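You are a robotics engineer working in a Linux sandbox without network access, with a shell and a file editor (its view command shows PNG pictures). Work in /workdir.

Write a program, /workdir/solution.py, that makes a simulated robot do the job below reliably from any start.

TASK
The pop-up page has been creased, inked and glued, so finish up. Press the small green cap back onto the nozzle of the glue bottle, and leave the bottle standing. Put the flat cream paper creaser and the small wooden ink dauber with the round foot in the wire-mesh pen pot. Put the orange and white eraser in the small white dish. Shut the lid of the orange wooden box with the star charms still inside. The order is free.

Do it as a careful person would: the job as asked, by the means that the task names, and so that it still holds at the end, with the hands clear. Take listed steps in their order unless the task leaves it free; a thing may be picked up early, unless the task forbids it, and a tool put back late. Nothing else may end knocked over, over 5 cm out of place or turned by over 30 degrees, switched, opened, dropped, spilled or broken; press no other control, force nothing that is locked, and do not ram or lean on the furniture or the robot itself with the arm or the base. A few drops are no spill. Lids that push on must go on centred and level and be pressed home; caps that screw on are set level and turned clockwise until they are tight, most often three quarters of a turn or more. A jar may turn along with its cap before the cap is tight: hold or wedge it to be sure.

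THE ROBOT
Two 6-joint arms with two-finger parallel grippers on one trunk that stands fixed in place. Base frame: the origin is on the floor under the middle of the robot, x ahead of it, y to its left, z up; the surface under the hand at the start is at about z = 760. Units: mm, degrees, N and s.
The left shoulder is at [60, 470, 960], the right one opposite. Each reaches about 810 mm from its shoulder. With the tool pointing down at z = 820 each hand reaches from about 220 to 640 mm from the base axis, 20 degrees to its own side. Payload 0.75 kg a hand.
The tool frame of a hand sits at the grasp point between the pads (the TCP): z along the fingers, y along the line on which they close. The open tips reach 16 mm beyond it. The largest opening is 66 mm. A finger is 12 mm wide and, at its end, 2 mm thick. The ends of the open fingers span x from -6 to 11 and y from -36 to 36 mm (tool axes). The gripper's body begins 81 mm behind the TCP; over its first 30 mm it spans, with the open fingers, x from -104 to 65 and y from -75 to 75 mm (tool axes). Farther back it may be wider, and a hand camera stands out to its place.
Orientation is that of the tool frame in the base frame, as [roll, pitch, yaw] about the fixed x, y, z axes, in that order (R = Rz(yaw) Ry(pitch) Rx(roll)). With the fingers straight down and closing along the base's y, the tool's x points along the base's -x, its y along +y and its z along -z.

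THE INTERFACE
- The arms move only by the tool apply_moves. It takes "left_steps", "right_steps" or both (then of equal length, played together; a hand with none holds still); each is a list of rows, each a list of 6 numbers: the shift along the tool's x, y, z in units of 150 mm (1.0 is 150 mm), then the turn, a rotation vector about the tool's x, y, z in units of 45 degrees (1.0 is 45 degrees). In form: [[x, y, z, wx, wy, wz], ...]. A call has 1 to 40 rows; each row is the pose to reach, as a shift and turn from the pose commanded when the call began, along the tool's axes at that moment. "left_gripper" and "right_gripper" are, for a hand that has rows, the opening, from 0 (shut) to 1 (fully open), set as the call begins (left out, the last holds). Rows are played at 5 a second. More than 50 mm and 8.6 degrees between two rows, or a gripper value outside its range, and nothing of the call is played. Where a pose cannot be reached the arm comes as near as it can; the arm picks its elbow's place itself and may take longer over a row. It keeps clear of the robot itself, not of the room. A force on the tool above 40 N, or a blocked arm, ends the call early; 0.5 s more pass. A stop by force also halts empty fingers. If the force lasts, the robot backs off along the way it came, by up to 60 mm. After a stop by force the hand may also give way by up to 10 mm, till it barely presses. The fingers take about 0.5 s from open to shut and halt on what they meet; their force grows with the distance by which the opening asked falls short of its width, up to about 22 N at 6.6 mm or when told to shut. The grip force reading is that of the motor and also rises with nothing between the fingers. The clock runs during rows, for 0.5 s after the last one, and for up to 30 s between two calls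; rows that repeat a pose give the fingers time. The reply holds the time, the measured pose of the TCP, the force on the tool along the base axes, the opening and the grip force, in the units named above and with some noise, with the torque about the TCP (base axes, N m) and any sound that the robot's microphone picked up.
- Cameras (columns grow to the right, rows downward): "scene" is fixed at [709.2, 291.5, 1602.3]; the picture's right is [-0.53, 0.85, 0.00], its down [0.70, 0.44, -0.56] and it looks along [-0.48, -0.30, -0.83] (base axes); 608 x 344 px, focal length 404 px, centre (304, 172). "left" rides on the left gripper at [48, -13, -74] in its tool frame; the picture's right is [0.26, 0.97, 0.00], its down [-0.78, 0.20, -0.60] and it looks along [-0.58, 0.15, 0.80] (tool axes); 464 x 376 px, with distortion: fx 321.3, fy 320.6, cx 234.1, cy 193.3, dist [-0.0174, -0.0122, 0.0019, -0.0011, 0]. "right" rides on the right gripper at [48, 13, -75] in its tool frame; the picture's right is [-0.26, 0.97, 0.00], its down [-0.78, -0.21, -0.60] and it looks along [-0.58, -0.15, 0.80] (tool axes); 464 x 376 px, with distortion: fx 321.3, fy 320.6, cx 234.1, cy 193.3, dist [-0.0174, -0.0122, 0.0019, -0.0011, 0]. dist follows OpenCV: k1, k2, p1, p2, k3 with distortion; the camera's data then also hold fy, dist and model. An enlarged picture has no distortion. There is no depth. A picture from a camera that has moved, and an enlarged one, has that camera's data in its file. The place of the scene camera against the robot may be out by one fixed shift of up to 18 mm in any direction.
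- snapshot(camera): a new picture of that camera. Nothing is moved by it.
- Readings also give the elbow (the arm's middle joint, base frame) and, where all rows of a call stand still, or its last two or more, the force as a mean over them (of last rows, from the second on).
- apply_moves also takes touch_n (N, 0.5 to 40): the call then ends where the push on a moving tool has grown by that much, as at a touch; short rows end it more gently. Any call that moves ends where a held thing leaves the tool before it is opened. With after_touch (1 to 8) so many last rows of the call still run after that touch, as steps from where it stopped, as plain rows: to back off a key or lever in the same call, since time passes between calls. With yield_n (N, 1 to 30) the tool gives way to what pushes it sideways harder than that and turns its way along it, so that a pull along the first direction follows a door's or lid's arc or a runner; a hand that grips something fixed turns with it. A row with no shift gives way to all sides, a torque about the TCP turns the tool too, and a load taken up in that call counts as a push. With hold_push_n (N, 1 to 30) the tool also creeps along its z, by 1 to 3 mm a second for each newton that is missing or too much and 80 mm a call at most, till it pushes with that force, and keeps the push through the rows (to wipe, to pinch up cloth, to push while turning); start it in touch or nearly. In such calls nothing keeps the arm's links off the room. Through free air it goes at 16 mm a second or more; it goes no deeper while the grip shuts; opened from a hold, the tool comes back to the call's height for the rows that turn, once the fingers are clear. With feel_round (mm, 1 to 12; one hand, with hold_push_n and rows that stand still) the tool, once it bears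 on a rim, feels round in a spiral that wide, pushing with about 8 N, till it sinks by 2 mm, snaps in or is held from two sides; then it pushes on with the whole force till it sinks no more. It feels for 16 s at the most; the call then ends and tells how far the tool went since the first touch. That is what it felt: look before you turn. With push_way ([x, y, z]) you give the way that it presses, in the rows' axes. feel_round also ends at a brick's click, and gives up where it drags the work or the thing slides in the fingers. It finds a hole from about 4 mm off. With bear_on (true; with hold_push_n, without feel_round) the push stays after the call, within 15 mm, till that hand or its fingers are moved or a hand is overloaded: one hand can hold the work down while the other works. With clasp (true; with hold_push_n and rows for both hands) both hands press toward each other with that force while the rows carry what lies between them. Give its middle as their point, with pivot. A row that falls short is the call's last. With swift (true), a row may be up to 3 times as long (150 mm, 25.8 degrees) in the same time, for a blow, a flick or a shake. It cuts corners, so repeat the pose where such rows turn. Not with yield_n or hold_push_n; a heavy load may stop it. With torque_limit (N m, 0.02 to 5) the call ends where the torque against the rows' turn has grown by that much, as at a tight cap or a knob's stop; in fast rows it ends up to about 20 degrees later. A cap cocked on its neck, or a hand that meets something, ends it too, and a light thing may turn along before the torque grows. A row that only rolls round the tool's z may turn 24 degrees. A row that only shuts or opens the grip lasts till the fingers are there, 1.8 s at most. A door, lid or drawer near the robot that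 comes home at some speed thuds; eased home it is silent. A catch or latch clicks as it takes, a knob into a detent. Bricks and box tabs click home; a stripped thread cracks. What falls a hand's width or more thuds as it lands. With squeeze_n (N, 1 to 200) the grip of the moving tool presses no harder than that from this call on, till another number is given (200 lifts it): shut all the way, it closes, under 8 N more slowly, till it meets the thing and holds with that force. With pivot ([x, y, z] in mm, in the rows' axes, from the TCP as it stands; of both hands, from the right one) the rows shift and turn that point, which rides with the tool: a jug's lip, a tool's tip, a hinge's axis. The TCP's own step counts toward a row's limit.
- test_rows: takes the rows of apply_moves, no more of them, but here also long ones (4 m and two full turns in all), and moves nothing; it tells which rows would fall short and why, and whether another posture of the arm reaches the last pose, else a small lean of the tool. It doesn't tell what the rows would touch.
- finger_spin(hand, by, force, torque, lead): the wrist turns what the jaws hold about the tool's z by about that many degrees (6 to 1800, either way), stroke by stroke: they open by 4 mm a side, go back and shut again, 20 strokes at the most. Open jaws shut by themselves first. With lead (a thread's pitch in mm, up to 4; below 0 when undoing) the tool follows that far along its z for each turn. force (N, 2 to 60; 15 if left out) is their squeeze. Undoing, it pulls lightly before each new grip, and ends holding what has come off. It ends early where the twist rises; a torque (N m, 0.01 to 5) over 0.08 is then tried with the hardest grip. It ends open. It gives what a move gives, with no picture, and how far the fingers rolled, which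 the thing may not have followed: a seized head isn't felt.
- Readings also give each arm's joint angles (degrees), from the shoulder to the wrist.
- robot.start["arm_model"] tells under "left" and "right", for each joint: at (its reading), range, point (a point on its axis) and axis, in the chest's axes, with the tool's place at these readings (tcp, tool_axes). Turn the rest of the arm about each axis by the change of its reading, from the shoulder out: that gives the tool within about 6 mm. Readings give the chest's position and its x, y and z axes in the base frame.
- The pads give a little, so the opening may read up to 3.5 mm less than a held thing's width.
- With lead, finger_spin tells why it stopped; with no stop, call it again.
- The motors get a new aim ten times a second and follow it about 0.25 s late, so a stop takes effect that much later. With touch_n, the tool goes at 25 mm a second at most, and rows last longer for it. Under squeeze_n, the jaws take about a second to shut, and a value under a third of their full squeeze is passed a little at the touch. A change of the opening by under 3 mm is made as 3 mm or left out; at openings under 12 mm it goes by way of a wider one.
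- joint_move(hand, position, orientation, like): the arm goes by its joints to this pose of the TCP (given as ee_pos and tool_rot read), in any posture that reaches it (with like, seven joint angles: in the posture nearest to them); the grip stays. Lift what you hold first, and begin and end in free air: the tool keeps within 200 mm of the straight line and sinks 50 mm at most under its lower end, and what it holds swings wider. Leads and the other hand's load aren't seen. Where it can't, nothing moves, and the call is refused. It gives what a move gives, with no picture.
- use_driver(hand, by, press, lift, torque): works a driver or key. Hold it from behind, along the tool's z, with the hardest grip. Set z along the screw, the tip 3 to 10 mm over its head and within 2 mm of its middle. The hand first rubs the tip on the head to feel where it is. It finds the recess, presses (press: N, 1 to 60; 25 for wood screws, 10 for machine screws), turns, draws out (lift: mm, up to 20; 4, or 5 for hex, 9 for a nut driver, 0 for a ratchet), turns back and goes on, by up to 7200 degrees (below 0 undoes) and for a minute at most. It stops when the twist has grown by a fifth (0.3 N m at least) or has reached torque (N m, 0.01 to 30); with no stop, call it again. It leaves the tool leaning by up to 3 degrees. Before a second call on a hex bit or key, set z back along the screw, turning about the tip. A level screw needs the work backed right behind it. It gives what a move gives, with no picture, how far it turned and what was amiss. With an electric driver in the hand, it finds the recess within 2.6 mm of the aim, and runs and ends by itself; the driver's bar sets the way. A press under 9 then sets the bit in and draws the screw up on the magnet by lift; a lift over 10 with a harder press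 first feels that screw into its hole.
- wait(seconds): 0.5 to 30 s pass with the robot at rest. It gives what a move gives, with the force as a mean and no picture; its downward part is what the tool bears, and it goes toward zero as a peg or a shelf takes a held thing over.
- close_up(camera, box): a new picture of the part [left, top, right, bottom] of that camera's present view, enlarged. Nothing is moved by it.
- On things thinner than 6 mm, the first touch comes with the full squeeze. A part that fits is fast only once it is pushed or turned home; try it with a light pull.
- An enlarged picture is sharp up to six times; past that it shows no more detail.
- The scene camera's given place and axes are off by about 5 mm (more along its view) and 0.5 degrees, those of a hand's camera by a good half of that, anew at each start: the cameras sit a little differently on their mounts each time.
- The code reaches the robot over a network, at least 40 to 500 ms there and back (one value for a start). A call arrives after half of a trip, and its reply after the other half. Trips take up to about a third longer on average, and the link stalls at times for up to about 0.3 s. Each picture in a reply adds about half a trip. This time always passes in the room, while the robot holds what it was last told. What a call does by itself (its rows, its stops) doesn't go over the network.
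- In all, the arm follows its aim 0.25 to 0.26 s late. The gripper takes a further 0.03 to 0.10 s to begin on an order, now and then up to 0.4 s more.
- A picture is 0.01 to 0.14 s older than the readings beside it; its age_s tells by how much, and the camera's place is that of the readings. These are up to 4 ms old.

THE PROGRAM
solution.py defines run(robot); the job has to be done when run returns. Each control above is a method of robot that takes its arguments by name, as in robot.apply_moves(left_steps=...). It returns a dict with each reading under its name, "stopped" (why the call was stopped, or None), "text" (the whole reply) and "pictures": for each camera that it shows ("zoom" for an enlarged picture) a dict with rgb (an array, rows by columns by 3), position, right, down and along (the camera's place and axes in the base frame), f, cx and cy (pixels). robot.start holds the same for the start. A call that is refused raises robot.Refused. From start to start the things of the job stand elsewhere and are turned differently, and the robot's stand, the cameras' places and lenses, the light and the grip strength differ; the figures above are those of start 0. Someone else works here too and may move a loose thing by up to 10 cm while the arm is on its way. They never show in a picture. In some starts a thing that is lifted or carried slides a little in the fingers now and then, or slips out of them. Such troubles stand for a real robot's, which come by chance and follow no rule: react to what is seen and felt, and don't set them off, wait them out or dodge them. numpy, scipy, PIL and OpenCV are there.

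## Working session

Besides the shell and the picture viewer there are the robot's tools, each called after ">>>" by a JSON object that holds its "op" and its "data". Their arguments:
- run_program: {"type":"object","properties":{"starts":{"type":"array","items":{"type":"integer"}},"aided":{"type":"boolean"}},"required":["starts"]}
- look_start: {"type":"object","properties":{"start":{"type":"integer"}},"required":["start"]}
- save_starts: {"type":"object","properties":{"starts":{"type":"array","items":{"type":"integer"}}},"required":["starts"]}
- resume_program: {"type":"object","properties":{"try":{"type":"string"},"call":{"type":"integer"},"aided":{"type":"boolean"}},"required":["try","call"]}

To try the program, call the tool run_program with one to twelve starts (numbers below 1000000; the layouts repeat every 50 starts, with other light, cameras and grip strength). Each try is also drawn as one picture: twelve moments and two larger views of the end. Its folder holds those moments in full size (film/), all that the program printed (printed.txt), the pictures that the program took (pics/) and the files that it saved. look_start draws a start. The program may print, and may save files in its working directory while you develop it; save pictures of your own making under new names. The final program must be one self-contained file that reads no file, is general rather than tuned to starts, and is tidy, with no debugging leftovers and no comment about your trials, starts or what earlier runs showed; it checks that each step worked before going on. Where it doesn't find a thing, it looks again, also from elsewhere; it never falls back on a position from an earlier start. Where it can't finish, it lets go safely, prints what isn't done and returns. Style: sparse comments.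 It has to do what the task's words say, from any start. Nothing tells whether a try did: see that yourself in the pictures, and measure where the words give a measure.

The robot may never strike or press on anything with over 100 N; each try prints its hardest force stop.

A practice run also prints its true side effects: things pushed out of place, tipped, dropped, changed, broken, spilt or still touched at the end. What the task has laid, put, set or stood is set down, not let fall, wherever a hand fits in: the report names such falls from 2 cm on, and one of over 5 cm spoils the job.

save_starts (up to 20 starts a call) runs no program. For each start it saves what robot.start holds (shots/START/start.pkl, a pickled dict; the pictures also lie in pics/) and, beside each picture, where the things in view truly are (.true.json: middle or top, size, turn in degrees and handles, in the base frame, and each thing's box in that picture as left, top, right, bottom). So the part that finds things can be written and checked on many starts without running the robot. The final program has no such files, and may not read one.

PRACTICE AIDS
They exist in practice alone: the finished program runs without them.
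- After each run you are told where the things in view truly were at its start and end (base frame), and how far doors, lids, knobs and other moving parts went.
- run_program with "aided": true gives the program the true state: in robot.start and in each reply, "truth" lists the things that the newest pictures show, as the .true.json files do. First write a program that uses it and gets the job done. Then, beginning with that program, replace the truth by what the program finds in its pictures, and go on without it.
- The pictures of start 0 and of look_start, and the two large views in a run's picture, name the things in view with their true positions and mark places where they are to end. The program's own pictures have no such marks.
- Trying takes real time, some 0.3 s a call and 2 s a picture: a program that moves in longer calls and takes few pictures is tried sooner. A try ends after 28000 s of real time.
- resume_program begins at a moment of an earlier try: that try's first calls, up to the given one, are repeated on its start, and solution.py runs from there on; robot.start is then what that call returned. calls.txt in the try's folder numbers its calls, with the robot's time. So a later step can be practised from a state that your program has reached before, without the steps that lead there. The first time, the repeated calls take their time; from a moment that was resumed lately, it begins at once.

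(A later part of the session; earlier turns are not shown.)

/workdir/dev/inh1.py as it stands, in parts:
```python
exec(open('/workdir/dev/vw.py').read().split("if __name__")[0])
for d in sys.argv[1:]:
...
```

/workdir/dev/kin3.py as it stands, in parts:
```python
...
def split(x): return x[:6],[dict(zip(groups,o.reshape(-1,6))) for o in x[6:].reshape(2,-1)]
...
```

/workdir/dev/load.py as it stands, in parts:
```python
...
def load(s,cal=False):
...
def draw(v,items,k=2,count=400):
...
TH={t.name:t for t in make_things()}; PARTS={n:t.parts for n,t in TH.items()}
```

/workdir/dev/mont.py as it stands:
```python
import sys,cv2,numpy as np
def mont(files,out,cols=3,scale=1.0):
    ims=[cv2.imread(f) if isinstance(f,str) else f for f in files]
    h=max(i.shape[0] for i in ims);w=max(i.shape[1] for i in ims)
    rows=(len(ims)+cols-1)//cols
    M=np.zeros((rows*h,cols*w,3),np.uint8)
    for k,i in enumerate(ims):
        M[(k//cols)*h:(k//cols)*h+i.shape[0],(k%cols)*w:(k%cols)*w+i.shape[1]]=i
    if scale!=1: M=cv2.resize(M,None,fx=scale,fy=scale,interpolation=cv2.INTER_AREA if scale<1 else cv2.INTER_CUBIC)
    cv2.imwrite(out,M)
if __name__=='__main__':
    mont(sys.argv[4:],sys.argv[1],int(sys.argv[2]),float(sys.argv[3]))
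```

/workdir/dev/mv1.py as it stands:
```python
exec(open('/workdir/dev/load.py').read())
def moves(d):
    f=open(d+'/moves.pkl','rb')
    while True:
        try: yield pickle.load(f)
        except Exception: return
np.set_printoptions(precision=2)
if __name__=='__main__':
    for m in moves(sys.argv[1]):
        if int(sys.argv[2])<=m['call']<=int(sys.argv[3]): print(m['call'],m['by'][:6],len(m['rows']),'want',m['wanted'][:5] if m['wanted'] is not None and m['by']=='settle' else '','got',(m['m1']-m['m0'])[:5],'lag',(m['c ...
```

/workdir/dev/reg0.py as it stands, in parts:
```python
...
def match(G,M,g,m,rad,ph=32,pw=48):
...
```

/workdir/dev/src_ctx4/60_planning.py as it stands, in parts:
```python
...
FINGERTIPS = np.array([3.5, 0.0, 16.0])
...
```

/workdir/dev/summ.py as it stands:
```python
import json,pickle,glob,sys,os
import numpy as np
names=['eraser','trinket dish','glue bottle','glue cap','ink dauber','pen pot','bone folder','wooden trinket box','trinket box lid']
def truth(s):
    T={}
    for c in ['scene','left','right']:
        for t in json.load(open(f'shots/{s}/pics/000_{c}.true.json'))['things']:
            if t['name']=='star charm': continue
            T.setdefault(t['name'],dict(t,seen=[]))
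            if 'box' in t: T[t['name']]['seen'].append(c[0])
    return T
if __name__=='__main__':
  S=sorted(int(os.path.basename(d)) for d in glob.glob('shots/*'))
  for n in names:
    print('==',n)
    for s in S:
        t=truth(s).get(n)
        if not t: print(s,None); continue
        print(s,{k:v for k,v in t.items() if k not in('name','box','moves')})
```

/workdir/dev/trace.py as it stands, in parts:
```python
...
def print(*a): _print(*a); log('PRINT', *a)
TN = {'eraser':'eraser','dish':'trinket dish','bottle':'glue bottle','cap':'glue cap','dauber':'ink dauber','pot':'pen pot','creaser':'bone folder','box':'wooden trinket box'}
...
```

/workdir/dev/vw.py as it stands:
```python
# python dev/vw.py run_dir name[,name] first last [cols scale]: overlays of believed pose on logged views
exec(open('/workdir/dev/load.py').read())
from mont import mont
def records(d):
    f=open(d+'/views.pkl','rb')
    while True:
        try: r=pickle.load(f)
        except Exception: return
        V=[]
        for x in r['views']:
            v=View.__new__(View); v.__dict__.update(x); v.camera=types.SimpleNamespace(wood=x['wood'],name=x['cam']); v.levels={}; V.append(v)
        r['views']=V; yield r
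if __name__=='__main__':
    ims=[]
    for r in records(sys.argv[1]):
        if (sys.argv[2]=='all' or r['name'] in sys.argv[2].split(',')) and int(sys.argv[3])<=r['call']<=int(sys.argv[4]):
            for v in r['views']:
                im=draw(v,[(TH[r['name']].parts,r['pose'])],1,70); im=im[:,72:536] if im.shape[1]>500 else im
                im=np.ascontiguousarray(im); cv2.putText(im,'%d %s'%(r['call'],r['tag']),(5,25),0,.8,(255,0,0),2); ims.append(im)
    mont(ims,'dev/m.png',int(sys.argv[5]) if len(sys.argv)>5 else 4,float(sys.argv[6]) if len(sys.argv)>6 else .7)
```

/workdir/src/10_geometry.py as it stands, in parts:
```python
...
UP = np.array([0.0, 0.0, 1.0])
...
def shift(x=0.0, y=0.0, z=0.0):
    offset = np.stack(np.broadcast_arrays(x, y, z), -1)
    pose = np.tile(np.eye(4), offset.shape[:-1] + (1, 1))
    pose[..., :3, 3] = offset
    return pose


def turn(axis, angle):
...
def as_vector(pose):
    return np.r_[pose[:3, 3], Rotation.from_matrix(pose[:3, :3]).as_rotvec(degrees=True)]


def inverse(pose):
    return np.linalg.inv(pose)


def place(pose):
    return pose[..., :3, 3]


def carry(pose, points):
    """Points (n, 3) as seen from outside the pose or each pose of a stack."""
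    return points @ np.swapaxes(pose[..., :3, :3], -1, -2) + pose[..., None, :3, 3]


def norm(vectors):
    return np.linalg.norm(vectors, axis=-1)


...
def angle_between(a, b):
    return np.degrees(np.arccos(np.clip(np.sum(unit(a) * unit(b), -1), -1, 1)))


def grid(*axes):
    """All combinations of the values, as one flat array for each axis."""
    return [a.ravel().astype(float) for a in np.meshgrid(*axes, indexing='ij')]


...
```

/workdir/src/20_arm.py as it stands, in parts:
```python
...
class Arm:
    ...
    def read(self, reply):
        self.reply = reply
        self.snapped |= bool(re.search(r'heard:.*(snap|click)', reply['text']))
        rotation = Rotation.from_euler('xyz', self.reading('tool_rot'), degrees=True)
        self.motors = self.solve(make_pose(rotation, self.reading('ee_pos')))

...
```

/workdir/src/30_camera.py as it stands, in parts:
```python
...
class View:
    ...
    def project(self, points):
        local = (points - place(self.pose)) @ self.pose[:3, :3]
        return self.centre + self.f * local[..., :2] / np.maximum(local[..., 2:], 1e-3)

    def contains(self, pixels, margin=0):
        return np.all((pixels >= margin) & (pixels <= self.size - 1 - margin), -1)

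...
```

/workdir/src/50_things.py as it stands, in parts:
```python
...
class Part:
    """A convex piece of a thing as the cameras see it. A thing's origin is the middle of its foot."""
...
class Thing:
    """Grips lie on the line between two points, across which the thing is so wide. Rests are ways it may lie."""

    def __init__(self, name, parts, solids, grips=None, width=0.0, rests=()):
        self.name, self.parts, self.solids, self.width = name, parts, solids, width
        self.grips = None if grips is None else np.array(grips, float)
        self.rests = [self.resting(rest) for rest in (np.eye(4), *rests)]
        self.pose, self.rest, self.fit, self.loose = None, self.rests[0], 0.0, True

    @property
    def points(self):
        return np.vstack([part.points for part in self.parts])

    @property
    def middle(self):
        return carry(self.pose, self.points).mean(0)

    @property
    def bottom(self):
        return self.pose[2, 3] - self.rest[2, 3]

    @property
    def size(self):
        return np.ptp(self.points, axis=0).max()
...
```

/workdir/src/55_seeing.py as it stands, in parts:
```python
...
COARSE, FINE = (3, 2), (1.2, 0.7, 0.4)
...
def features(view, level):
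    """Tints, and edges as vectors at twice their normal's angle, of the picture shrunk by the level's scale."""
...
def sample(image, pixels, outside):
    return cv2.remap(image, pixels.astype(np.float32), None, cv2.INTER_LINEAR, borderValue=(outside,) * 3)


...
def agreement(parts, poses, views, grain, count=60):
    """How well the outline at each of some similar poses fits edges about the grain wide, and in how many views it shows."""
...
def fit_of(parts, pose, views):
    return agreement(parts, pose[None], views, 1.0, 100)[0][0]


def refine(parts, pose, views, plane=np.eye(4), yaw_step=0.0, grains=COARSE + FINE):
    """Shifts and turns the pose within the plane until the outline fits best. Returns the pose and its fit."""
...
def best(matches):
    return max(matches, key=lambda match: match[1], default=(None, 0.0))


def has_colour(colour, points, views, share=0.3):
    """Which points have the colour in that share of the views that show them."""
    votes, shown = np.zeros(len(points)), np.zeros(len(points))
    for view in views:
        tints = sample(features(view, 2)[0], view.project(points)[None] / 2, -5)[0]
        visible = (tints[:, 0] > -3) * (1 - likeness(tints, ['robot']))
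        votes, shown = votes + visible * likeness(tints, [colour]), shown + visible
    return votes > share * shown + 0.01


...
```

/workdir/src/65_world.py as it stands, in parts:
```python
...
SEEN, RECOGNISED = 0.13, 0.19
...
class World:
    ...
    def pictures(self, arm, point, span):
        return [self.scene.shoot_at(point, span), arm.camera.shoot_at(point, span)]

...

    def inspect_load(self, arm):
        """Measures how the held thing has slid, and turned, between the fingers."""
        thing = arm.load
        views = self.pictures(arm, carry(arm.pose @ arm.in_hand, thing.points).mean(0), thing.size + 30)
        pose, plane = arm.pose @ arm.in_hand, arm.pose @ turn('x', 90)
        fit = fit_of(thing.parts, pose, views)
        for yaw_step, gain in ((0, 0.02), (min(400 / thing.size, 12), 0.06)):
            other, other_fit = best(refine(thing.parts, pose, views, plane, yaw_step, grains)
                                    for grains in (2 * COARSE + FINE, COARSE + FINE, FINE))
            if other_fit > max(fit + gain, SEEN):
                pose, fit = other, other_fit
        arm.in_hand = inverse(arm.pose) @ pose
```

```bash
cd /workdir && tail -12 runs/021_start6/trace.txt | cut -c1-220; tail -3 runs/021_start6/printed.txt; echo; grep -h "sink\|press\|missed\|slid.*y-\?[0-9]* t[0-9] \|track bottle" runs/021_start10/trace.txt | cut -c1-200 | head -40
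```

```text
#207 picked t343 left tip [ 374.4  156.  1006.2] F [-6.8  9.2 -8.1] w 22.1
   include 14 [-0.   0.5 -0.2]
   track pot True [0.6 0.4 0. ] fit 0.49/0.51 call 211 [493.6  47.4 809. ] y0 t0 true [488.0, 48.0, 809.0] y-98.0 t0 @211
   include 12 [-0.2 -0.1 -0.1]
   track pot True [0. 0. 0.] fit 0.46/0.51 call 215 [493.6  47.4 809. ] y0 t0 true [488.0, 48.0, 809.0] y-98.0 t0 @215
   slid [ 0.1  1.4  0.  -0.  -0.   0. ] fit 0.34>0.38 call 217 [504.   39.3 906.1] y-128 t1 true [498.0, 40.0, 909.0] y-43.0 t1 @217
   approach [-128.6    0.8    9.6   -8.     3.2] cost 7.4 q [-44. -30.  47.   0.  54.   0.] tilt 19
#223 grip 27 t365 left tip [501.7  39.2 820.6] F [ 8.4 -9.6  1.6] w 23.9
#224 put t368 left tip [501.3  38.2 928. ] F [ 0.5 -0.4 -8.9] w 27.0
   at [501.9  40.2 799.4] y-129 t1
#226 grip 66 t372 left tip [ 478.5   61.1 1004.6] F [-4.1  4.8 -3.2] w 66.0
reached dauber True true [495.0, 41.0, 799.0] y-42.0 t0 @230 | true [487.0, 50.0, 809.0] y-98.0 t0 @230

   press [0.0, 0.0, 0.0] F6 [-0.3, -0.1, -0.7] F13 snapped False z 793.7
   slid [ 0.5 -0.  -0.8 -0.  -0.   0. ] fit 0.23>0.26 call 126 [294.1   2.5 807.9] y-88 t1 true [292.0, 3.0, 808.0] y-88.0 t1 @126
   track bottle True [-0.8  0.6  0. ] fit 0.39/0.38 call 164 [446.7  16.8 845. ] y0 t0 true [445.0, 18.0, 845.0] y-160.0 t0 @164
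   track bottle True [0. 0. 0.] fit 0.40/0.38 call 168 [446.7  16.8 845. ] y0 t0 true [445.0, 18.0, 845.0] y-160.0 t0 @168
   slid [-0.1  0.8 -0.2  0.  -0.   0. ] fit 0.43>0.46 call 170 [447.   17.2 951.1] y-65 t0 true [445.0, 18.0, 951.0] y-156.0 t1 @170
   sink to 921.0 [446.3  14.9 929.8] F [-10.8 -15.8   7. ]
PRINT Trying again: the cap missed the nozzle.
   track bottle True [ 0.  -0.2  0. ] fit 0.41/0.38 call 183 [446.7  16.6 845. ] y0 t0 true [445.0, 18.0, 845.0] y-160.0 t0 @183
   track bottle True [0. 0. 0.] fit 0.42/0.38 call 187 [446.7  16.6 845. ] y0 t0 true [445.0, 18.0, 845.0] y-160.0 t0 @187
   slid [-0.  0.  0. -0. -0.  0.] fit 0.46>0.46 call 189 [446.2  16.7 950.7] y-74 t0 true [444.0, 18.0, 951.0] y-165.0 t0 @189
   sink to 921.0 [446.2  15.6 914.4] F [-10.9 -19.4  -2.7]
PRINT Trying again: the cap missed the nozzle.
   track bottle True [-0.4  0.   0. ] fit 0.42/0.38 call 197 [446.3  16.6 845. ] y0 t0 true [445.0, 18.0, 845.0] y-160.0 t0 @197
   track bottle True [0.  0.2 0. ] fit 0.42/0.38 call 201 [446.3  16.8 845. ] y0 t0 true [445.0, 18.0, 845.0] y-160.0 t0 @201
   slid [ 0.  0.  0. -0.  0.  0.] fit 0.47>0.47 call 203 [445.6  16.6 951.8] y-66 t0 true [444.0, 18.0, 952.0] y-158.0 t0 @203
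   sink to 921.0 [445.7  15.7 913.5] F [-3.  -5.   2.8]
PRINT Trying again: the cap missed the nozzle.
   track bottle True [ 0.  -0.6  0. ] fit 0.41/0.38 call 209 [446.3  16.1 845. ] y0 t0 true [445.0, 18.0, 845.0] y-160.0 t0 @209
   track bottle True [0.  0.4 0. ] fit 0.41/0.38 call 213 [446.3  16.5 845. ] y0 t0 true [445.0, 18.0, 845.0] y-160.0 t0 @213
   slid [ 0. -0.  0. -0. -0. -0.] fit 0.46>0.46 call 215 [445.1  17.1 952.5] y-64 t0 true [443.0, 18.0, 953.0] y-156.0 t0 @215
   sink to 921.0 [445.4  15.2 913. ] F [-14.2 -20.8  -3.3]
PRINT Trying again: the cap missed the nozzle.
   track bottle True [-0.2 -0.4  0. ] fit 0.42/0.38 call 222 [446.   16.1 845. ] y0 t0 true [444.0, 17.0, 845.0] y-160.0 t0 @222
   track bottle True [0.2 0.  0. ] fit 0.43/0.38 call 226 [446.2  16.1 845. ] y0 t0 true [444.0, 17.0, 845.0] y-160.0 t0 @226
   slid [-0.  0.  0. -0. -0. -0.] fit 0.47>0.47 call 228 [446.2  16.7 950.4] y-69 t1 true [444.0, 17.0, 951.0] y-161.0 t0 @228
   sink to 921.0 [445.4  14.2 913.4] F [-0.5 -0.5  5.1]
PRINT Trying again: the cap missed the nozzle.
   track bottle True [-0.3 -0.4  0. ] fit 0.41/0.38 call 238 [445.9  15.6 845. ] y0 t0 true [444.0, 17.0, 845.0] y-160.0 t0 @238
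   track bottle True [-0.2  0.3  0. ] fit 0.42/0.38 call 242 [445.7  16.  845. ] y0 t0 true [444.0, 17.0, 845.0] y-160.0 t0 @242
   slid [ 0. -0. -0. -0. -0.  0.] fit 0.48>0.48 call 244 [445.9  16.2 951.6] y-66 t0 true [444.0, 17.0, 952.0] y-159.0 t1 @244
   sink to 921.0 [444.7  17.  917.3] F [-5.7 -7.7  1.3]
   sink to 905.0 [447.1  18.3 912.8] F [ -7.2 -12.9   6. ]
   press [1.4, 2.3, 0.8] F6 [-1.6, -0.7, -0.3] F20! snapped True z 911.6
   slid [-1.  -0.7  0.6  0.  -0.  -0. ] fit 0.32>0.42 call 291 [435.2 109.2 907.5] y-91 t0 true [432.0, 110.0, 909.0] y-126.0 t1 @291
```

```bash
cd /workdir && for s in 6 7 8 9 11 12 13; do echo == $s; grep -h "sink\|^   press \[.*\[.*\[\|^lid\|snapped True" runs/021_start$s/trace.txt | cut -c1-330 | sed 's/{.*//' ; done
```

```text
== 6
lid 110 
lid 0 
   sink to 921.0 [ 496.9 -127.   918.7] F [-2.8 -1.   4.1]
   sink to 905.0 [ 497.  -126.9  912.3] F [-15.  -11.2   4.8]
   press [-0.3, 0.4, 0.3] F5 [1.4, 1.1, -0.6] F19! snapped True z 911.4
== 7
lid 108 
lid 4 
   sink to 921.0 [505.4 -87.8 917.5] F [-20.4 -11.   -2.4]
   sink to 905.0 [505.7 -86.3 912.5] F [-5.1 -3.7  9. ]
   press [-0.0, 0.5, 0.5] F9 [1.1, -1.8, 0.3] F20 [-0.6, -4.0, 0.5] F15 [0.8, -4.7, 0.2] F19 [2.9, -4.8, -0.7] F26! snapped True z 911.1
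== 8
lid 110 
lid 0 
   sink to 921.0 [ 394.3 -116.7  919.8] F [-2.8 -5.1  0.7]
   sink to 905.0 [ 395.9 -116.8  912.9] F [-6.2 -9.9  7.8]
   press [0.0, 0.0, 0.9] F8 [-0.6, 1.5, -0.0] F18! snapped True z 912.0
== 9
lid 110 
lid 0 
   sink to 921.0 [ 465.2 -140.2  917.1] F [-15.1 -13.1  -3.4]
   sink to 905.0 [ 466.  -139.1  912.4] F [-12.7 -11.2   5.4]
   press [0.6, 0.7, 0.4] F5 [-0.2, 0.7, -0.6] F19! snapped True z 911.5
== 11
lid 110 
lid 0 
   sink to 921.0 [ 490.3 -141.9  918.5] F [-1.9 -0.3  4.5]
   sink to 905.0 [ 490.8 -141.   913.2] F [-3.2 -3.4 10.9]
   press [0.2, -0.7, 1.2] F11 [0.9, 0.4, 1.0] F21 [-0.6, 0.0, 0.3] F15 [-2.0, -0.7, 0.6] F14 [-2.2, -0.3, 0.6] F17 [-3.1, -0.3, -2.9] F18 [-1.6, 0.6, -4.5] F28 [-3.9, -0.9, -16.5] F23! snapped False z 896.9
   sink to 941.3 [ 492.2 -139.9  938.7] F [2.6 2.5 5.8]
   sink to 925.3 [ 493.8 -139.2  934.6] F [-7.7 -6.6 10. ]
   press [3.0, 1.6, 2.3] F10 [0.0, 0.0, 2.2] F21 [-0.8, -0.2, 2.3] F20 [-3.6, -1.3, 1.5] F16! snapped True z 933.8
== 12
lid 110 
lid 0 
   sink to 921.0 [ 425.1 -137.4  918.5] F [-7.3 -5.8  1.1]
   sink to 905.0 [ 425.6 -135.7  912.7] F [-12.5  -7.    6.1]
   press [1.5, 0.8, 0.7] F6 [1.6, -0.9, 0.6] F20 [-1.2, -3.1, -0.3] F15! snapped True z 911.6
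== 13
lid 110 
lid 0 
   sink to 921.0 [454.3 -87.1 921. ] F [-5.1 -4.   2. ]
   sink to 905.0 [454.4 -85.3 912.7] F [-11.9  -6.5   5.7]
   press [-0.4, 0.2, 0.7] F6 [1.4, -1.4, -0.7] F18! snapped True z 911.0
```

```bash
cd /workdir && sed -n '/plan dauber/,$p' runs/021_start9/trace.txt | grep -v include | cut -c1-200; echo; grep -v include runs/021_start11/trace.txt | grep "track dish\|PRINT" | cut -c1-200; echo;  sed -n '/plan creaser/,$p' runs/021_start12/trace.txt | grep -v include | cut -c1-200 | head -12; echo;  sed -n '/plan creaser/,$p' runs/021_start13/trace.txt | grep -v include | cut -c1-200 | head -24; grep -h END runs/021*/trace.txt; dmesg 2>/dev/null | tail -3; cat /sys/fs/cgroup/memory.events 2>/dev/null
```

```text
plan dauber StandingInPot 6.2 left [131.5   4.    0.8   0.7]
#186 grip 43 t394 left tip [ 236.9  474.6 1067.3] F [ 3.3 -1.7  3.6] w 43.0
   track dauber True [0.  0.2 0. ] fit 0.45/0.38 call 190 [460.1 324.8 792. ] y0 t0 true [460.0, 325.0, 795.0] y-102.0 t0 @190
   track dauber True [-0.2 -0.1  0. ] fit 0.38/0.38 call 194 [460.  324.6 792. ] y0 t0 true [460.0, 325.0, 795.0] y-102.0 t0 @194
   approach [131.5   4.    0.8   0.7] cost 0.1 q [ -21.  -52.   87.    3.   58. -154.] tilt 4
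#198 grip 0 t414 left tip [459.2 325.  814.5] F [ 3.2 -0.6  8.4] w 21.6
#200 picked t420 left tip [ 459.7  322.6 1008.4] F [-1.1 -1.  -8.6] w 21.6
   track pot True [0.4 0.4 0. ] fit 0.50/0.57 call 204 [435.7  56.5 809. ] y0 t0 true [436.0, 56.0, 809.0] y105.0 t0 @204
   track pot True [-0.2  0.   0. ] fit 0.49/0.57 call 208 [435.5  56.5 809. ] y0 t0 true [436.0, 56.0, 809.0] y105.0 t0 @208
   slid [-1.   1.2 -1.3  0.   0.  -0. ] fit 0.26>0.36 call 210 [438.6  56.2 907.6] y-159 t1 true [439.0, 55.0, 911.0] y101.0 t1 @210
   approach [-159.2    1.     1.8   -0.1    4.9] cost 5.7 q [-48. -33.  49.   2.  69. -21.] tilt 5
#218 grip 26 t451 left tip [434.5  57.5 819.5] F [-9.6  9.   2.3] w 26.2
#219 put t455 left tip [433.8  55.6 936.1] F [-3.9  5.6 -3. ] w 26.4
   at [435.3  57.6 795.9] y-159 t1
#221 grip 66 t459 left tip [ 415.3   82.3 1013.3] F [-3.2  3.4 -8.5] w 66.0
reached dauber True true [434.0, 58.0, 799.0] y102.0 t0 @225 | true [434.0, 58.0, 809.0] y105.0 t0 @225
plan creaser LeaningInPot 7.7 left [106.7  27.4   1.3   0.7]
#226 grip 40 t475 left tip [ 234.7  469.2 1063. ] F [ 2.7  0.3 -2.9] w 40.0
   track creaser True [-0.2 -0.5  0. ] fit 0.75/0.81 call 230 [330.2 174.8 763.9] y-117 t0 true [331.0, 175.0, 763.0] y-117.0 t0 @230
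   track creaser True [ 0. -0.  0.] fit 0.60/0.81 call 234 [330.2 174.8 763.9] y-118 t0 true [331.0, 175.0, 763.0] y-117.0 t0 @234
   approach [106.7  27.4   1.3   0.7] cost 1.5 q [ -63.  -40.   82.   25.   66. -139.] tilt 27
#244 grip 0 t503 left tip [320.4 153.1 762.5] F [ 0.  -4.3  8.2] w 18.9
#245 picked t508 left tip [300.9 122.9 957.1] F [-0.1  0.2 -8.6] w 18.9
   track pot True [-1.6  2.   0. ] fit 0.54/0.57 call 249 [433.9  58.5 809. ] y0 t0 true [434.0, 58.0, 809.0] y105.0 t0 @249
   track pot True [-0.2 -0.2  0. ] fit 0.53/0.57 call 253 [433.8  58.3 809. ] y0 t0 true [434.0, 58.0, 809.0] y105.0 t0 @253
   slid [ 0. -0. -0.  0. -0. -0.] fit 0.01>0.01 call 255 [440.   36.3 957.2] y6 t90 true [442.0, 31.0, 946.0] y93.0 t94 @255
   approach [-74.9  -0.4   6.8 -24.7   0.4] cost 7.4 q [ -37.  -47.   94. -111.   35.  -47.] tilt 63
#259 grip 31 t533 left tip [439.5  32.8 864.2] F [ 0.2 -1.   5. ] w 30.8
#260 put t536 left tip [439.6  35.6 982.4] F [-0.5 -0.9 -8.5] w 30.8
   at [441.5  33.1 850.6] y105 t91
#262 grip 66 t541 left tip [ 437.8   33.6 1055.3] F [ 0.7 -3.2 -6.2] w 65.8
reached creaser True true [438.0, 44.0, 827.0] y100.0 t121 @266 | true [439.0, 37.0, 809.0] y101.0 t0 @266
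PRINT All done.
END t549 calls 266 real 720 cpu 109

   track dish True [54.2 -1.9  0. ] fit 0.64/0.72 call 109 [392.5  30.1 772.5] y0 t0 true [388.0, 30.0, 773.0] y151.0 t0 @109
   track dish True [ 0.  -0.4  0. ] fit 0.64/0.72 call 124 [392.5  29.7 772.5] y0 t0 true [388.0, 30.0, 773.0] y151.0 t0 @124
   track dish True [-0.4 -0.4  0. ] fit 0.44/0.72 call 128 [392.1  29.2 772.5] y0 t0 true [388.0, 30.0, 773.0] y151.0 t0 @128
PRINT All done.

plan creaser LeaningInPot 7.3 right [74.6 20.1 -0.1  0.8]
#237 grip 40 t453 right tip [ 232.7 -469.4 1065.2] F [ 0.2  0.6 -2.1] w 40.0
   track creaser True [ 0.2 -0.   0. ] fit 0.76/0.78 call 241 [260.   34.  763.9] y-89 t0 true [256.0, 39.0, 763.0] y-89.0 t0 @241
   track creaser False [0. 0. 0.] fit 0.00/0.78 call 245 [260.   34.  763.9] y-89 t0 true [308.0, -26.0, 763.0] y-88.0 t0 @245
PRINT Trying again: the creaser is not where it was.
#251 grip 66 t477 left tip [ 233.8  471.3 1065.3] F [3.3 0.3 0.2] w 65.9
#263 grip 66 t500 right tip [ 233.8 -469.  1064.1] F [ 6.6 -1.5  4.3] w 65.9
identify creaser True [311.9 -32.5 763.9] y-89 t0 0.71  true [308.0, -26.0, 763.0] y-88.0 t0 @274
plan creaser LeaningInPot 13.3 right [-85.7 -37.4  -0.6   1. ]
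#275 grip 40 t534 right tip [ 233.9 -467.8 1064.1] F [ 0.5 -0.1 -4.9] w 40.0
   track creaser True [0.  0.1 0. ] fit 0.69/0.71 call 279 [311.9 -32.4 763.9] y-89 t0 true [308.0, -26.0, 763.0] y-88.0 t0 @279
   track creaser True [0.  0.1 0. ] fit 0.68/0.71 call 283 [311.9 -32.3 763.9] y-89 t0 true [308.0, -26.0, 763.0] y-88.0 t0 @283

plan creaser LeaningInPot 7.4 left [101.7  26.6  -1.2   0.7]
#223 grip 40 t428 left tip [ 234.1  471.3 1063.5] F [8.9 2.1 6.3] w 40.1
   track creaser True [-0.5 -1.   0. ] fit 0.72/0.78 call 227 [323.2 311.2 763.9] y-109 t0 true [320.0, 312.0, 763.0] y-109.0 t0 @227
   track creaser True [0.4 1.5 0. ] fit 0.63/0.78 call 231 [323.6 312.8 763.9] y-109 t0 true [320.0, 312.0, 763.0] y-109.0 t0 @231
   approach [101.7  26.6  -1.2   0.7] cost 1.4 q [ -51.  -53.  108.   27.   54. -142.] tilt 27
#236 grip 0 t446 left tip [313.2 282.4 762.9] F [ 1.  -3.6  6.9] w 18.7
   call 237 apply_moves stopped in row 5 (left hand): the held thing left the tool; the commanded pose is now the measured one []
PRINT Trying again: the creaser slipped out of the fingers.
#246 grip 66 t459 left tip [ 234.2  472.3 1063. ] F [7.5 0.3 2.4] w 66.0
#258 grip 66 t481 right tip [ 232.5 -471.2 1062.8] F [-0.3 -0.8 -0.3] w 66.0
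identify creaser True [319.7 303.3 763.9] y-109 t0 0.77  true [316.0, 303.0, 763.0] y-110.0 t0 @269
plan creaser LeaningInPot 7.1 left [-123.9  -33.6   -0.7    0.7]
#270 grip 40 t512 left tip [ 233.3  472.3 1061.9] F [4.1 1.1 0.2] w 40.1
   track creaser True [-0.2 -0.7  0. ] fit 0.74/0.77 call 274 [319.5 302.7 763.9] y-109 t0 true [316.0, 303.0, 763.0] y-110.0 t0 @274
   track creaser True [0.2 0.6 0. ] fit 0.66/0.77 call 278 [319.7 303.2 763.9] y-109 t0 true [316.0, 303.0, 763.0] y-110.0 t0 @278
   approach [-123.9  -33.6   -0.7    0.7] cost 1.9 q [-56. -48. 104.  31.  60.  31.] tilt 34
#283 grip 0 t532 left tip [310.3 277.7 762.7] F [ 2.3 -6.2  3.5] w 18.7
#284 picked t536 left tip [299.  247.5 958. ] F [-0.8  1.2 -9.5] w 18.7
   track pot True [-0.3  0.3  0. ] fit 0.49/0.56 call 288 [441.   91.9 809. ] y0 t0 true [437.0, 90.0, 809.0] y-44.0 t0 @288
   track pot True [0. 0. 0.] fit 0.46/0.56 call 292 [441.   91.9 809. ] y0 t0 true [437.0, 90.0, 809.0] y-44.0 t0 @292
   slid [ 0.  0. -0.  0. -0.  0.] fit 0.01>0.01 call 294 [443.1 107.4 957.5] y-87 t85 true [439.0, 103.0, 959.0] y-89.0 t85 @294
   approach [-90.7   4.    0.5  25.2   0.6] cost 4.3 q [-27. -50.  89. -70.  48. 113.] tilt 52
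#298 grip 31 t555 left tip [440.6 109.6 865.8] F [ 0.  -0.5  4.6] w 30.7
#299 put t558 left tip [440.6 101.9 987.1] F [ 0.2  0.5 -9.1] w 30.7
END t578 calls 339 real 761 cpu 116
END t519 calls 299 real 687 cpu 100
END t617 calls 319 real 746 cpu 110
END t573 calls 305 real 707 cpu 107
END t512 calls 273 real 651 cpu 96
END t513 calls 268 real 667 cpu 102
END t549 calls 266 real 720 cpu 109
```

```bash
cd /workdir && export OMP_NUM_THREADS=1; cat > dev/vw2.py <<'EOF'
# python dev/vw2.py name tag cols scale run_dirs...: overlays for one tag over several runs
exec(open('/workdir/dev/vw.py').read().split("if __name__")[0])
ims=[]
for d in sys.argv[5:]:
    for r in records(d):
        if r['name']==sys.argv[1] and r['tag']==sys.argv[2]:
            for v in r['views']:
                im=draw(v,[(TH[r['name']].parts,r['pose'])],1,50); im=im[:,72:536] if im.shape[1]>500 else im
                im=np.ascontiguousarray(im); cv2.putText(im,'s%s %d'%(d.split('start')[1],r['call']),(5,25),0,.8,(255,0,0),2); ims.append(im)
mont(ims,'dev/m.png',int(sys.argv[3]),float(sys.argv[4]))
EOF
python dev/vw2.py creaser load 4 0.75 runs/021_start{7,8,9,10,12,13}; grep -h "slid.*t[789][0-9] true" runs/021*/trace.txt | cut -c1-150
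```

```text
   slid [-0. -0.  0.  0. -0.  0.] fit 0.09>0.09 call 327 [434.6 123.5 959.3] y-76 t85 true [431.0, 123.0, 957.0] y-70.0 t86 @327
   slid [-0. -0.  0. -0.  0. -0.] fit 0.02>0.02 call 288 [479.3  66.5 958.7] y-19 t84 true [474.0, 65.0, 955.0] y3.0 t84 @288
   slid [-0. -0.  0. -0.  0.  0.] fit 0.01>0.01 call 304 [433.   94.6 955.2] y79 t85 true [430.0, 101.0, 950.0] y104.0 t86 @304
   slid [ 0.  0. -0.  0. -0.  0.] fit 0.01>0.01 call 294 [443.1 107.4 957.5] y-87 t85 true [439.0, 103.0, 959.0] y-89.0 t85 @294
   slid [-2.2 -0.  -2.9 -0.   0.   0. ] fit 0.08>0.18 call 260 [501.   83.2 955.2] y-15 t84 true [500.0, 81.0, 956.0] y-3.0 t84 @260
   slid [ 2.6 -0.  -3.   0.   0.   0. ] fit 0.09>0.13 call 255 [444.5 -18.2 955. ] y-17 t79 true [442.0, -20.0, 953.0] y-15.0 t80 @255
   slid [ 0. -0. -0.  0. -0. -0.] fit 0.01>0.01 call 255 [440.   36.3 957.2] y6 t90 true [442.0, 31.0, 946.0] y93.0 t94 @255
```

View /workdir/dev/m.png

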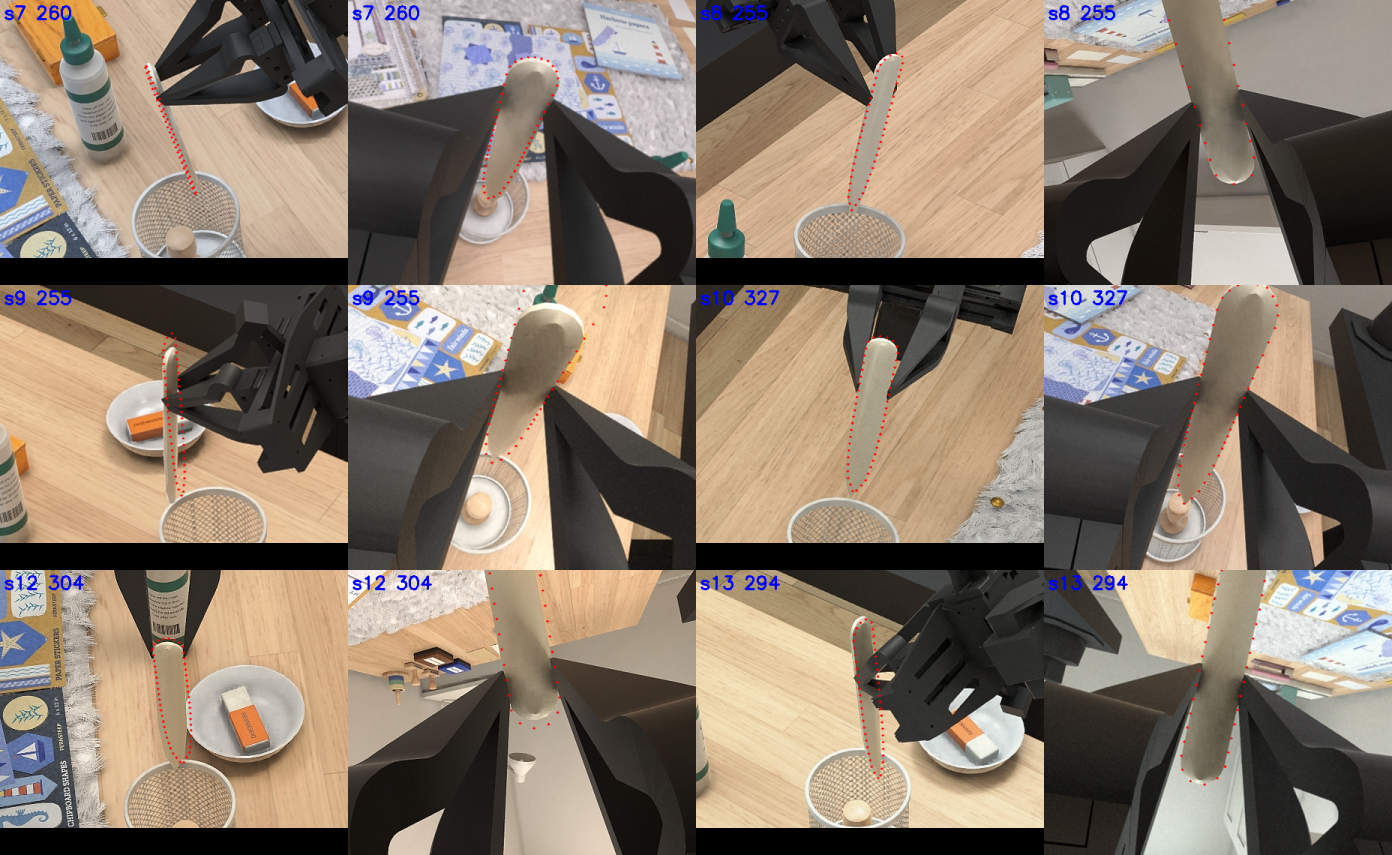

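```bash
cd /workdir && export OMP_NUM_THREADS=1; cat > dev/col3.py <<'EOF'
exec(open('/workdir/dev/vw.py').read().split("if __name__")[0])
for d in sorted(glob.glob('runs/019*')+glob.glob('runs/021*')):
    for r in records(d):
        if r['tag']=='load' and r['name']=='creaser':
            P=carry(r['pose'],np.transpose(grid(np.linspace(-45,55,30),[-3,0,3],[3.5]))); o=[]
            for v in r['views']:
                u=v.project(P); u=u[v.contains(u,4)]; t=sample(features(v,2)[0],u[None]/2,-5)[0]; t=t[t[:,2]>-1.15]
                if len(t): o.append('%s %s..%s'%(v.camera.name[0],' '.join('%5.2f'%x for x in np.percentile(t,15,0)),' '.join('%5.2f'%x for x in np.percentile(t,85,0))))
            print(d[5:],' | '.join(o))
EOF
python dev/col3.py
```

```text
019_start0 s -0.09 -0.07 -0.15..-0.08 -0.06 -0.14 | l -0.10 -0.06 -0.33..-0.06 -0.01 -0.23
019_start4 s -0.09 -0.07 -0.21..-0.08 -0.06  0.10 | l -0.02 -0.00 -0.50.. 0.00  0.02 -0.22
021_start10 s -0.11 -0.07 -0.18..-0.10 -0.05 -0.12 | l -0.05 -0.01 -0.58..-0.03  0.01 -0.36
021_start11 s -0.05 -0.04 -0.36..-0.03 -0.01 -0.24 | l -0.06 -0.02 -0.53..-0.03  0.01 -0.43
021_start12 s -0.06 -0.01 -0.24..-0.05  0.01 -0.22 | r -0.08 -0.04 -0.36..-0.06 -0.02 -0.12
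021_start13 s -0.06 -0.12 -0.92..-0.02 -0.00 -0.22 | l -0.05 -0.01 -0.73..-0.04  0.01 -0.29
021_start7 s -0.08 -0.09 -0.11..-0.07 -0.06 -0.06 | l -0.08 -0.04 -0.29..-0.04  0.01 -0.21
021_start8 s -0.12 -0.10 -0.13..-0.11 -0.09 -0.10 | r -0.10 -0.06 -0.50..-0.06 -0.02 -0.38
021_start9 s -0.06 -0.07 -0.85.. 0.01  0.02 -0.19 | l -0.04 -0.02 -0.71..-0.01  0.01 -0.21
```

```bash
cd /workdir && export OMP_NUM_THREADS=1; cat > dev/ed.py <<'EOF'
def sub(f, a, b):
    f = '/workdir/src/' + f; s = open(f).read(); assert s.count(a) == 1, (f, a, s.count(a)); open(f, 'w').write(s.replace(a, b))
def between(f, a, b, new):
    f = '/workdir/src/' + f; s = open(f).read(); i = s.index(a); j = s.index(b, i) if b else len(s); open(f, 'w').write(s[:i] + new + s[j:])
EOF
python - <<'EOF'
exec(open('/workdir/dev/ed.py').read())
sub('55_seeing.py', "    'pale':", "    'dull': ([-0.25, -0.2, -0.9], [-0.03, 0.02, 0.7]),\n    'pale':")
sub('50_things.py', '''    @property
    def middle(self):''', '''    @property
    def shaded_parts(self):
        """The parts as they look upright, or in the hand's shadow."""
        return [Part({'cream': 'dull', 'white': 'pale'}.get(part.colour, part.colour), part.points, part.opaque) for part in self.parts]

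    @property
    def middle(self):''')
sub('55_seeing.py', "def has_colour(", '''def match_load(thing, tool, in_hand, views):
    """The pose in the hand that fits the pictures best. A thing may slide, and turn, between the fingers."""
    parts, pinch = thing.shaded_parts, tool @ shift(*FINGERTIPS - [0, 0, 3]) @ turn('x', 90)
    last_known = inverse(pinch) @ tool @ in_hand
    reach, matches = min(thing.size / 3, 20), []
    step = min(250 / thing.size, 6)
    x, y = grid(*[np.linspace(-reach, reach, 2 * int(reach / 1.5) + 1)] * 2)
    for angle in step * np.arange(-int(25 / step), int(25 / step) + 1):
        poses = pinch @ shift(x, y) @ turn('z', angle) @ last_known
        fits = agreement(parts, poses, views, 2, 80)[0] - 0.003 * np.hypot(x, y) - 0.004 * abs(angle)
        matches.append((poses[fits.argmax()], fits.max(), angle))

    def judged(pose, yaw_step):
        pose, fit = refine(parts, pose, views, pinch, yaw_step, FINE)
        change = as_vector(inverse(pinch) @ pose @ inverse(last_known))
        return pose, fit - 0.003 * norm(change[:3]) - 0.004 * norm(change[3:]) - 0.03 * bool(yaw_step)

    matches.sort(key=lambda match: -match[1])
    pose, _ = best([(tool @ in_hand, max(fit_of(parts, tool @ in_hand, views) + 0.01, SEEN)), judged(tool @ in_hand, 0)]
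                   + [judged(pose, 2 * step * bool(angle)) for pose, _, angle in matches[:4]])
    return inverse(tool) @ pose


def has_colour(''')
between('65_world.py', "    def inspect_load(", None, '''    def inspect_load(self, arm):
        thing = arm.load
        views = self.pictures(arm, carry(arm.pose @ arm.in_hand, thing.points).mean(0), thing.size + 40)
        arm.in_hand = match_load(thing, arm.pose, arm.in_hand, views)


''')
EOF
cat > dev/inh2.py <<'EOF'
exec(open('/workdir/dev/vw.py').read().split("if __name__")[0])
DZ=dict(dauber=3,cap=.9,creaser=-.9,eraser=0)
def centre(t,p): P=t.points; return carry(p,(P.min(0)+P.max(0))[None]/2)[0]
for d in sys.argv[2:]:
  g=np.zeros(3); o=[]
  for r in records(d):
    t=TH[r['name']]; T=r['truth'].get(TN[t.name])
    if r['tag']=='track' and r['name'] in('pot','dish','bottle'): g[:2]=(np.array(T['centre'])-place(r['pose']))[:2]
    if r['tag']!='load' or (sys.argv[1]!='all' and t.name not in sys.argv[1]): continue
    tool,h=r['tool']; V=r['views']; t0=time.time(); h1=match_load(t,tool,h,V); p0,p1=tool@h,tool@h1
    up=lambda p:p[:3,2]*DZ[t.name]
    e=lambda p:'%5.1f %5.1f %5.1f t%3.0f'%(*(centre(t,p)+up(p)+g-T['centre']),angle_between(p[:3,2],UP)-T['tilt'])
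    print('%-11s %-7s'%(d[5:],t.name),e(p0),'f%.2f'%fit_of(t.shaded_parts,p0,V),' > ',e(p1),'f%.2f'%fit_of(t.shaded_parts,p1,V),'%.1fs'%(time.time()-t0))
EOF
python dev/inh2.py creaser,dauber runs/019* runs/021*
```

```text
019_start0  dauber    1.2  -0.9   2.2 t -0 f0.21  >    0.0  -0.8   0.9 t -0 f0.37 0.4s
019_start0  creaser   0.7  -0.2   3.6 t  1 f0.37  >    0.5  -0.3   1.1 t  1 f0.45 0.8s
019_start4  dauber    0.3  -0.2   0.2 t  0 f0.42  >    0.3  -0.2   0.2 t  0 f0.42 0.4s
019_start4  creaser  -1.9  -1.3   4.2 t  0 f0.20  >   -0.8  -3.7  -1.2 t  0 f0.36 0.8s
021_start10 dauber    0.8   0.2   0.9 t -1 f0.32  >    0.1   1.3   1.4 t -1 f0.42 0.4s
021_start10 creaser   0.7   1.4   2.2 t -1 f0.47  >    0.9  -0.2   2.5 t -1 f0.52 0.9s
021_start11 dauber   -0.1  -0.8   7.6 t -1 f0.17  >   -0.5  -0.2  -0.6 t -1 f0.39 0.4s
021_start11 creaser   2.1   2.0   3.6 t  0 f0.29  >    2.2   1.8   0.3 t  0 f0.33 1.0s
021_start12 dauber    0.9  -0.4   0.9 t -1 f0.38  >    0.9  -0.4   0.9 t -1 f0.38 0.4s
021_start12 creaser  -2.0  -0.2   5.2 t -1 f0.13  >   -1.9  -0.4   2.0 t -1 f0.19 0.9s
021_start13 dauber    0.0   1.8   2.3 t  0 f0.24  >    0.1  -0.0  -0.4 t  0 f0.35 0.4s
021_start13 creaser   0.1   1.6  -1.6 t  0 f0.32  >    0.1   0.4  -1.6 t  0 f0.45 0.9s
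021_start6  dauber   -0.5   0.9   0.1 t -0 f0.34  >    0.5  -0.1   0.1 t -0 f0.38 0.4s
021_start7  dauber   -0.2   0.9  -0.9 t -0 f0.35  >    0.4   0.5  -0.8 t -0 f0.38 0.4s
021_start7  creaser   0.6   1.0   1.5 t  0 f0.30  >    3.2   0.3  -1.1 t  0 f0.40 0.9s
021_start8  dauber   -0.3   0.5  -0.7 t -1 f0.40  >   -0.3   0.5  -0.7 t -1 f0.40 0.5s
021_start8  creaser  -1.6   2.1  -0.1 t -1 f0.27  >    0.2   1.5  -0.3 t  0 f0.49 0.9s
021_start9  dauber   -1.5   1.4   0.9 t  0 f0.26  >   -0.0   0.7  -0.4 t  0 f0.36 0.4s
021_start9  creaser  -1.5   4.1  11.2 t -4 f0.20  >   -0.7   0.3  -1.1 t  0 f0.42 0.9s
```

```bash
cd /workdir && export OMP_NUM_THREADS=1; python dev/inh2.py cap runs/019* runs/020* runs/021* | cut -c1-110 > /tmp/a.txt & python dev/inh2.py eraser runs/019* runs/021* > /tmp/b.txt; wait; cat /tmp/a.txt /tmp/b.txt; python dev/mv1.py runs/021_start10 170 174 | cut -c1-220; python - <<'EOF'
exec(open('/workdir/dev/load.py').read())
L,arms,*_=load(0); print(arms[0].shoulder, arms[0].lengths)
EOF
```

```text
019_start0  cap      -0.7   0.5   0.2 t  1 f0.35  >    0.2   0.1   1.5 t  1 f0.48 0.2s
019_start4  cap       0.8   1.2   3.1 t -1 f0.21  >   -0.1   1.0   0.4 t -1 f0.44 0.2s
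020_start0  cap      -0.3   0.9   1.0 t -2 f0.41  >    0.2   0.9   1.0 t -2 f0.44 0.2s
020_start1  cap      -0.4   0.5  -0.5 t  0 f0.27  >   -0.1   0.1   0.2 t  0 f0.37 0.2s
020_start2  cap      -0.1   0.7   1.6 t  0 f0.30  >   -0.1   0.6   0.1 t  0 f0.49 0.2s
020_start3  cap      -0.0   0.6   1.2 t -1 f0.19  >    0.0   0.6  -1.6 t -1 f0.45 0.2s
020_start4  cap      -0.2   1.0   2.2 t -1 f0.24  >   -0.1   1.1  -0.6 t -1 f0.45 0.2s
020_start5  cap       0.1   1.4   0.4 t  0 f0.36  >    1.0   1.3   0.9 t  0 f0.45 0.2s
021_start10 cap      -0.4   0.0   1.2 t -1 f0.43  >    0.3   0.4   1.0 t -1 f0.46 0.2s
021_start10 cap       0.6   0.1   0.6 t  0 f0.46  >    0.6   0.1   0.6 t  0 f0.46 0.2s
021_start10 cap       0.4  -0.1   0.7 t  0 f0.47  >    0.4  -0.1   0.7 t  0 f0.47 0.2s
021_start10 cap       0.8   0.7   0.4 t  0 f0.46  >    0.8   0.7   0.4 t  0 f0.46 0.2s
021_start10 cap      -0.0   0.6   0.3 t  1 f0.47  >   -0.0   0.6   0.3 t  1 f0.47 0.2s
021_start10 cap       0.2   0.3   0.5 t -1 f0.48  >    0.2   0.3   0.5 t -1 f0.48 0.2s
021_start11 cap      -0.3   1.0   1.8 t -3 f0.35  >    0.8   1.2   0.4 t -3 f0.47 0.2s
021_start12 cap      -1.1   0.5   3.7 t -1 f0.21  >   -0.5   1.8   1.0 t -1 f0.48 0.2s
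021_start13 cap      -0.3  -0.5  -0.5 t  0 f0.39  >   -0.2   0.7  -0.2 t  0 f0.46 0.2s
021_start6  cap       0.5   1.2   0.2 t -1 f0.38  >    0.5   1.2   0.2 t -1 f0.38 0.2s
021_start7  cap      -0.3  -0.2   0.1 t -1 f0.51  >   -0.4   0.7   0.7 t -1 f0.54 0.2s
021_start8  cap      -0.1  -1.0  -1.2 t -1 f0.31  >    0.8  -0.7  -0.3 t -1 f0.45 0.2s
021_start9  cap      -0.7   1.2   0.7 t -0 f0.44  >   -0.7   1.2   0.7 t -0 f0.44 0.2s
019_start0  eraser   -0.8  -0.8   0.9 t  0 f0.35  >   -0.8  -0.8   0.9 t  0 f0.35 0.4s
019_start4  eraser    0.9   0.5   0.9 t -1 f0.27  >    0.6   0.3  -1.1 t -1 f0.36 0.4s
021_start10 eraser    0.4  -0.1   0.7 t -0 f0.32  >    0.4  -0.1   0.7 t -0 f0.32 0.4s
021_start11 eraser   -0.9  -1.0   0.3 t  0 f0.26  >   -0.2   0.2  -0.3 t  0 f0.32 0.4s
021_start12 eraser   -1.2   0.6   0.2 t -0 f0.27  >   -1.1   0.2  -0.9 t -0 f0.34 0.4s
021_start13 eraser    0.4   1.2   1.5 t -1 f0.20  >    0.2   0.7  -0.5 t -1 f0.31 0.4s
021_start6  eraser    0.3   0.2   0.4 t -1 f0.30  >    0.2  -0.0  -0.3 t -1 f0.35 0.4s
021_start7  eraser   -0.6   0.3   0.5 t  0 f0.29  >   -0.7   0.3  -1.0 t  0 f0.33 0.4s
021_start8  eraser   -0.3   0.8   3.0 t -4 f0.20  >   -0.4  -0.4  -0.6 t -2 f0.41 0.4s
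021_start9  eraser   -1.7   1.4   0.7 t -2 f0.32  >   -1.3   1.1   0.3 t  1 f0.44 0.4s
171 follow 1 want  got [-0.04  0.08 -0.12  0.32 -0.02] lag [-0.12 -3.13  0.48 -0.09 -0.39]
172 settle 2 want [ 0.   -0.32  0.   -0.11  0.28] got [ 0.03 -0.3  -0.07 -0.18  0.61] lag [-0.14 -3.15  0.55 -0.02 -0.17]
173 settle 2 want [ 0.    0.    0.    0.   -0.21] got [-0.02 -0.05  0.04 -0.02  0.13] lag [-0.12 -3.11  0.51  0.   -0.51]
174 settle 2 want [ 0.    0.    0.    0.   -0.39] got [-0.02 -0.06  0.04  0.05 -0.13] lag [-0.1  -3.05  0.47 -0.04 -0.78]
[ 59.9 470.  960.2] [305.8 300.  199.7]
```

```bash
cd /workdir && export OMP_NUM_THREADS=1; cat > dev/mv2.py <<'EOF'
import pickle,sys,numpy as np
np.set_printoptions(suppress=True,precision=2,linewidth=200)
for d in sys.argv[1:]:
    f=open(d+'/moves.pkl','rb'); prev=[]
    while True:
        try: m=pickle.load(f)
        except Exception: break
        if m['by']=='sink' and prev[-1]!='sink':
            n=0
            while prev[-1-n]=='settle': n+=1
            print(d[5:],m['call'],'settles',n,'rows',len(m['rows']),'moved',(m['m1']-m['m0'])[:5],'lag0',(m['c0']-m['m0'])[:5],'lag1',(m['c1']-m['m1'])[1].round(2))
        prev.append(m['by'])
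EOF
python dev/mv2.py runs/021*
```

```text
021_start10 178 settles 6 rows 10 moved [-0.03  1.43 -0.2  -0.09  0.05] lag0 [-0.11 -2.88  0.11  0.14  0.07] lag1 0.7
021_start10 192 settles 1 rows 9 moved [ 0.05  2.72 -0.02 -0.12  0.01] lag0 [ 0.16 -2.91 -0.28 -0.23 -0.23] lag1 -0.63
021_start10 205 settles 0 rows 9 moved [ 0.03  2.36  0.6  -0.33 -0.7 ] lag0 [ 0.19 -2.96  0.41 -0.49 -0.57] lag1 -0.43
021_start10 217 settles 0 rows 9 moved [-0.14  2.5   0.43  0.25 -0.42] lag0 [-0.18 -3.01  0.61 -0.24 -0.74] lag1 -0.51
021_start10 233 settles 3 rows 10 moved [-0.08  2.65  0.43 -0.07 -0.37] lag0 [-0.14 -3.2   0.58 -0.27 -0.49] lag1 -0.49
021_start10 248 settles 2 rows 10 moved [ 0.06  2.68 -0.16  0.16 -0.24] lag0 [ 0.14 -3.21 -0.31  0.01 -0.47] lag1 -0.45
021_start11 187 settles 5 rows 9 moved [-0.    2.62  0.1  -0.34 -0.25] lag0 [ 0.03 -2.4  -0.14 -0.54 -0.16] lag1 -0.24
021_start11 208 settles 6 rows 5 moved [-0.02  1.44  0.16 -0.09 -0.36] lag0 [-0.07 -2.56 -0.04 -0.21 -0.39] lag1 -0.21
021_start12 179 settles 6 rows 9 moved [-0.03  2.69  0.11 -0.04 -0.66] lag0 [-0.21 -0.47 -0.26  0.25 -0.59] lag1 -0.29
021_start13 175 settles 1 rows 10 moved [-0.17  2.83 -0.31 -0.06  0.55] lag0 [-0.26 -2.29 -0.74  0.05  0.52] lag1 -0.18
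021_start6 181 settles 3 rows 10 moved [ 0.01  2.7   0.22  0.11 -0.49] lag0 [ 0.02 -2.7  -0.14  0.06 -0.38] lag1 -0.14
021_start7 169 settles 0 rows 10 moved [-0.22  3.06 -0.71  0.29  0.51] lag0 [-0.26 -2.61 -0.71  0.45  0.23] lag1 -0.8
021_start8 173 settles 0 rows 9 moved [ 0.13  2.67  0.04  0.18 -0.09] lag0 [ 0.22 -2.33 -0.08 -0.25 -0.23] lag1 -0.11
021_start9 174 settles 1 rows 11 moved [-0.05  3.26 -0.14  0.01 -0.13] lag0 [ 0.05 -2.33 -0.56 -0.04 -0.33] lag1 -0.51
```

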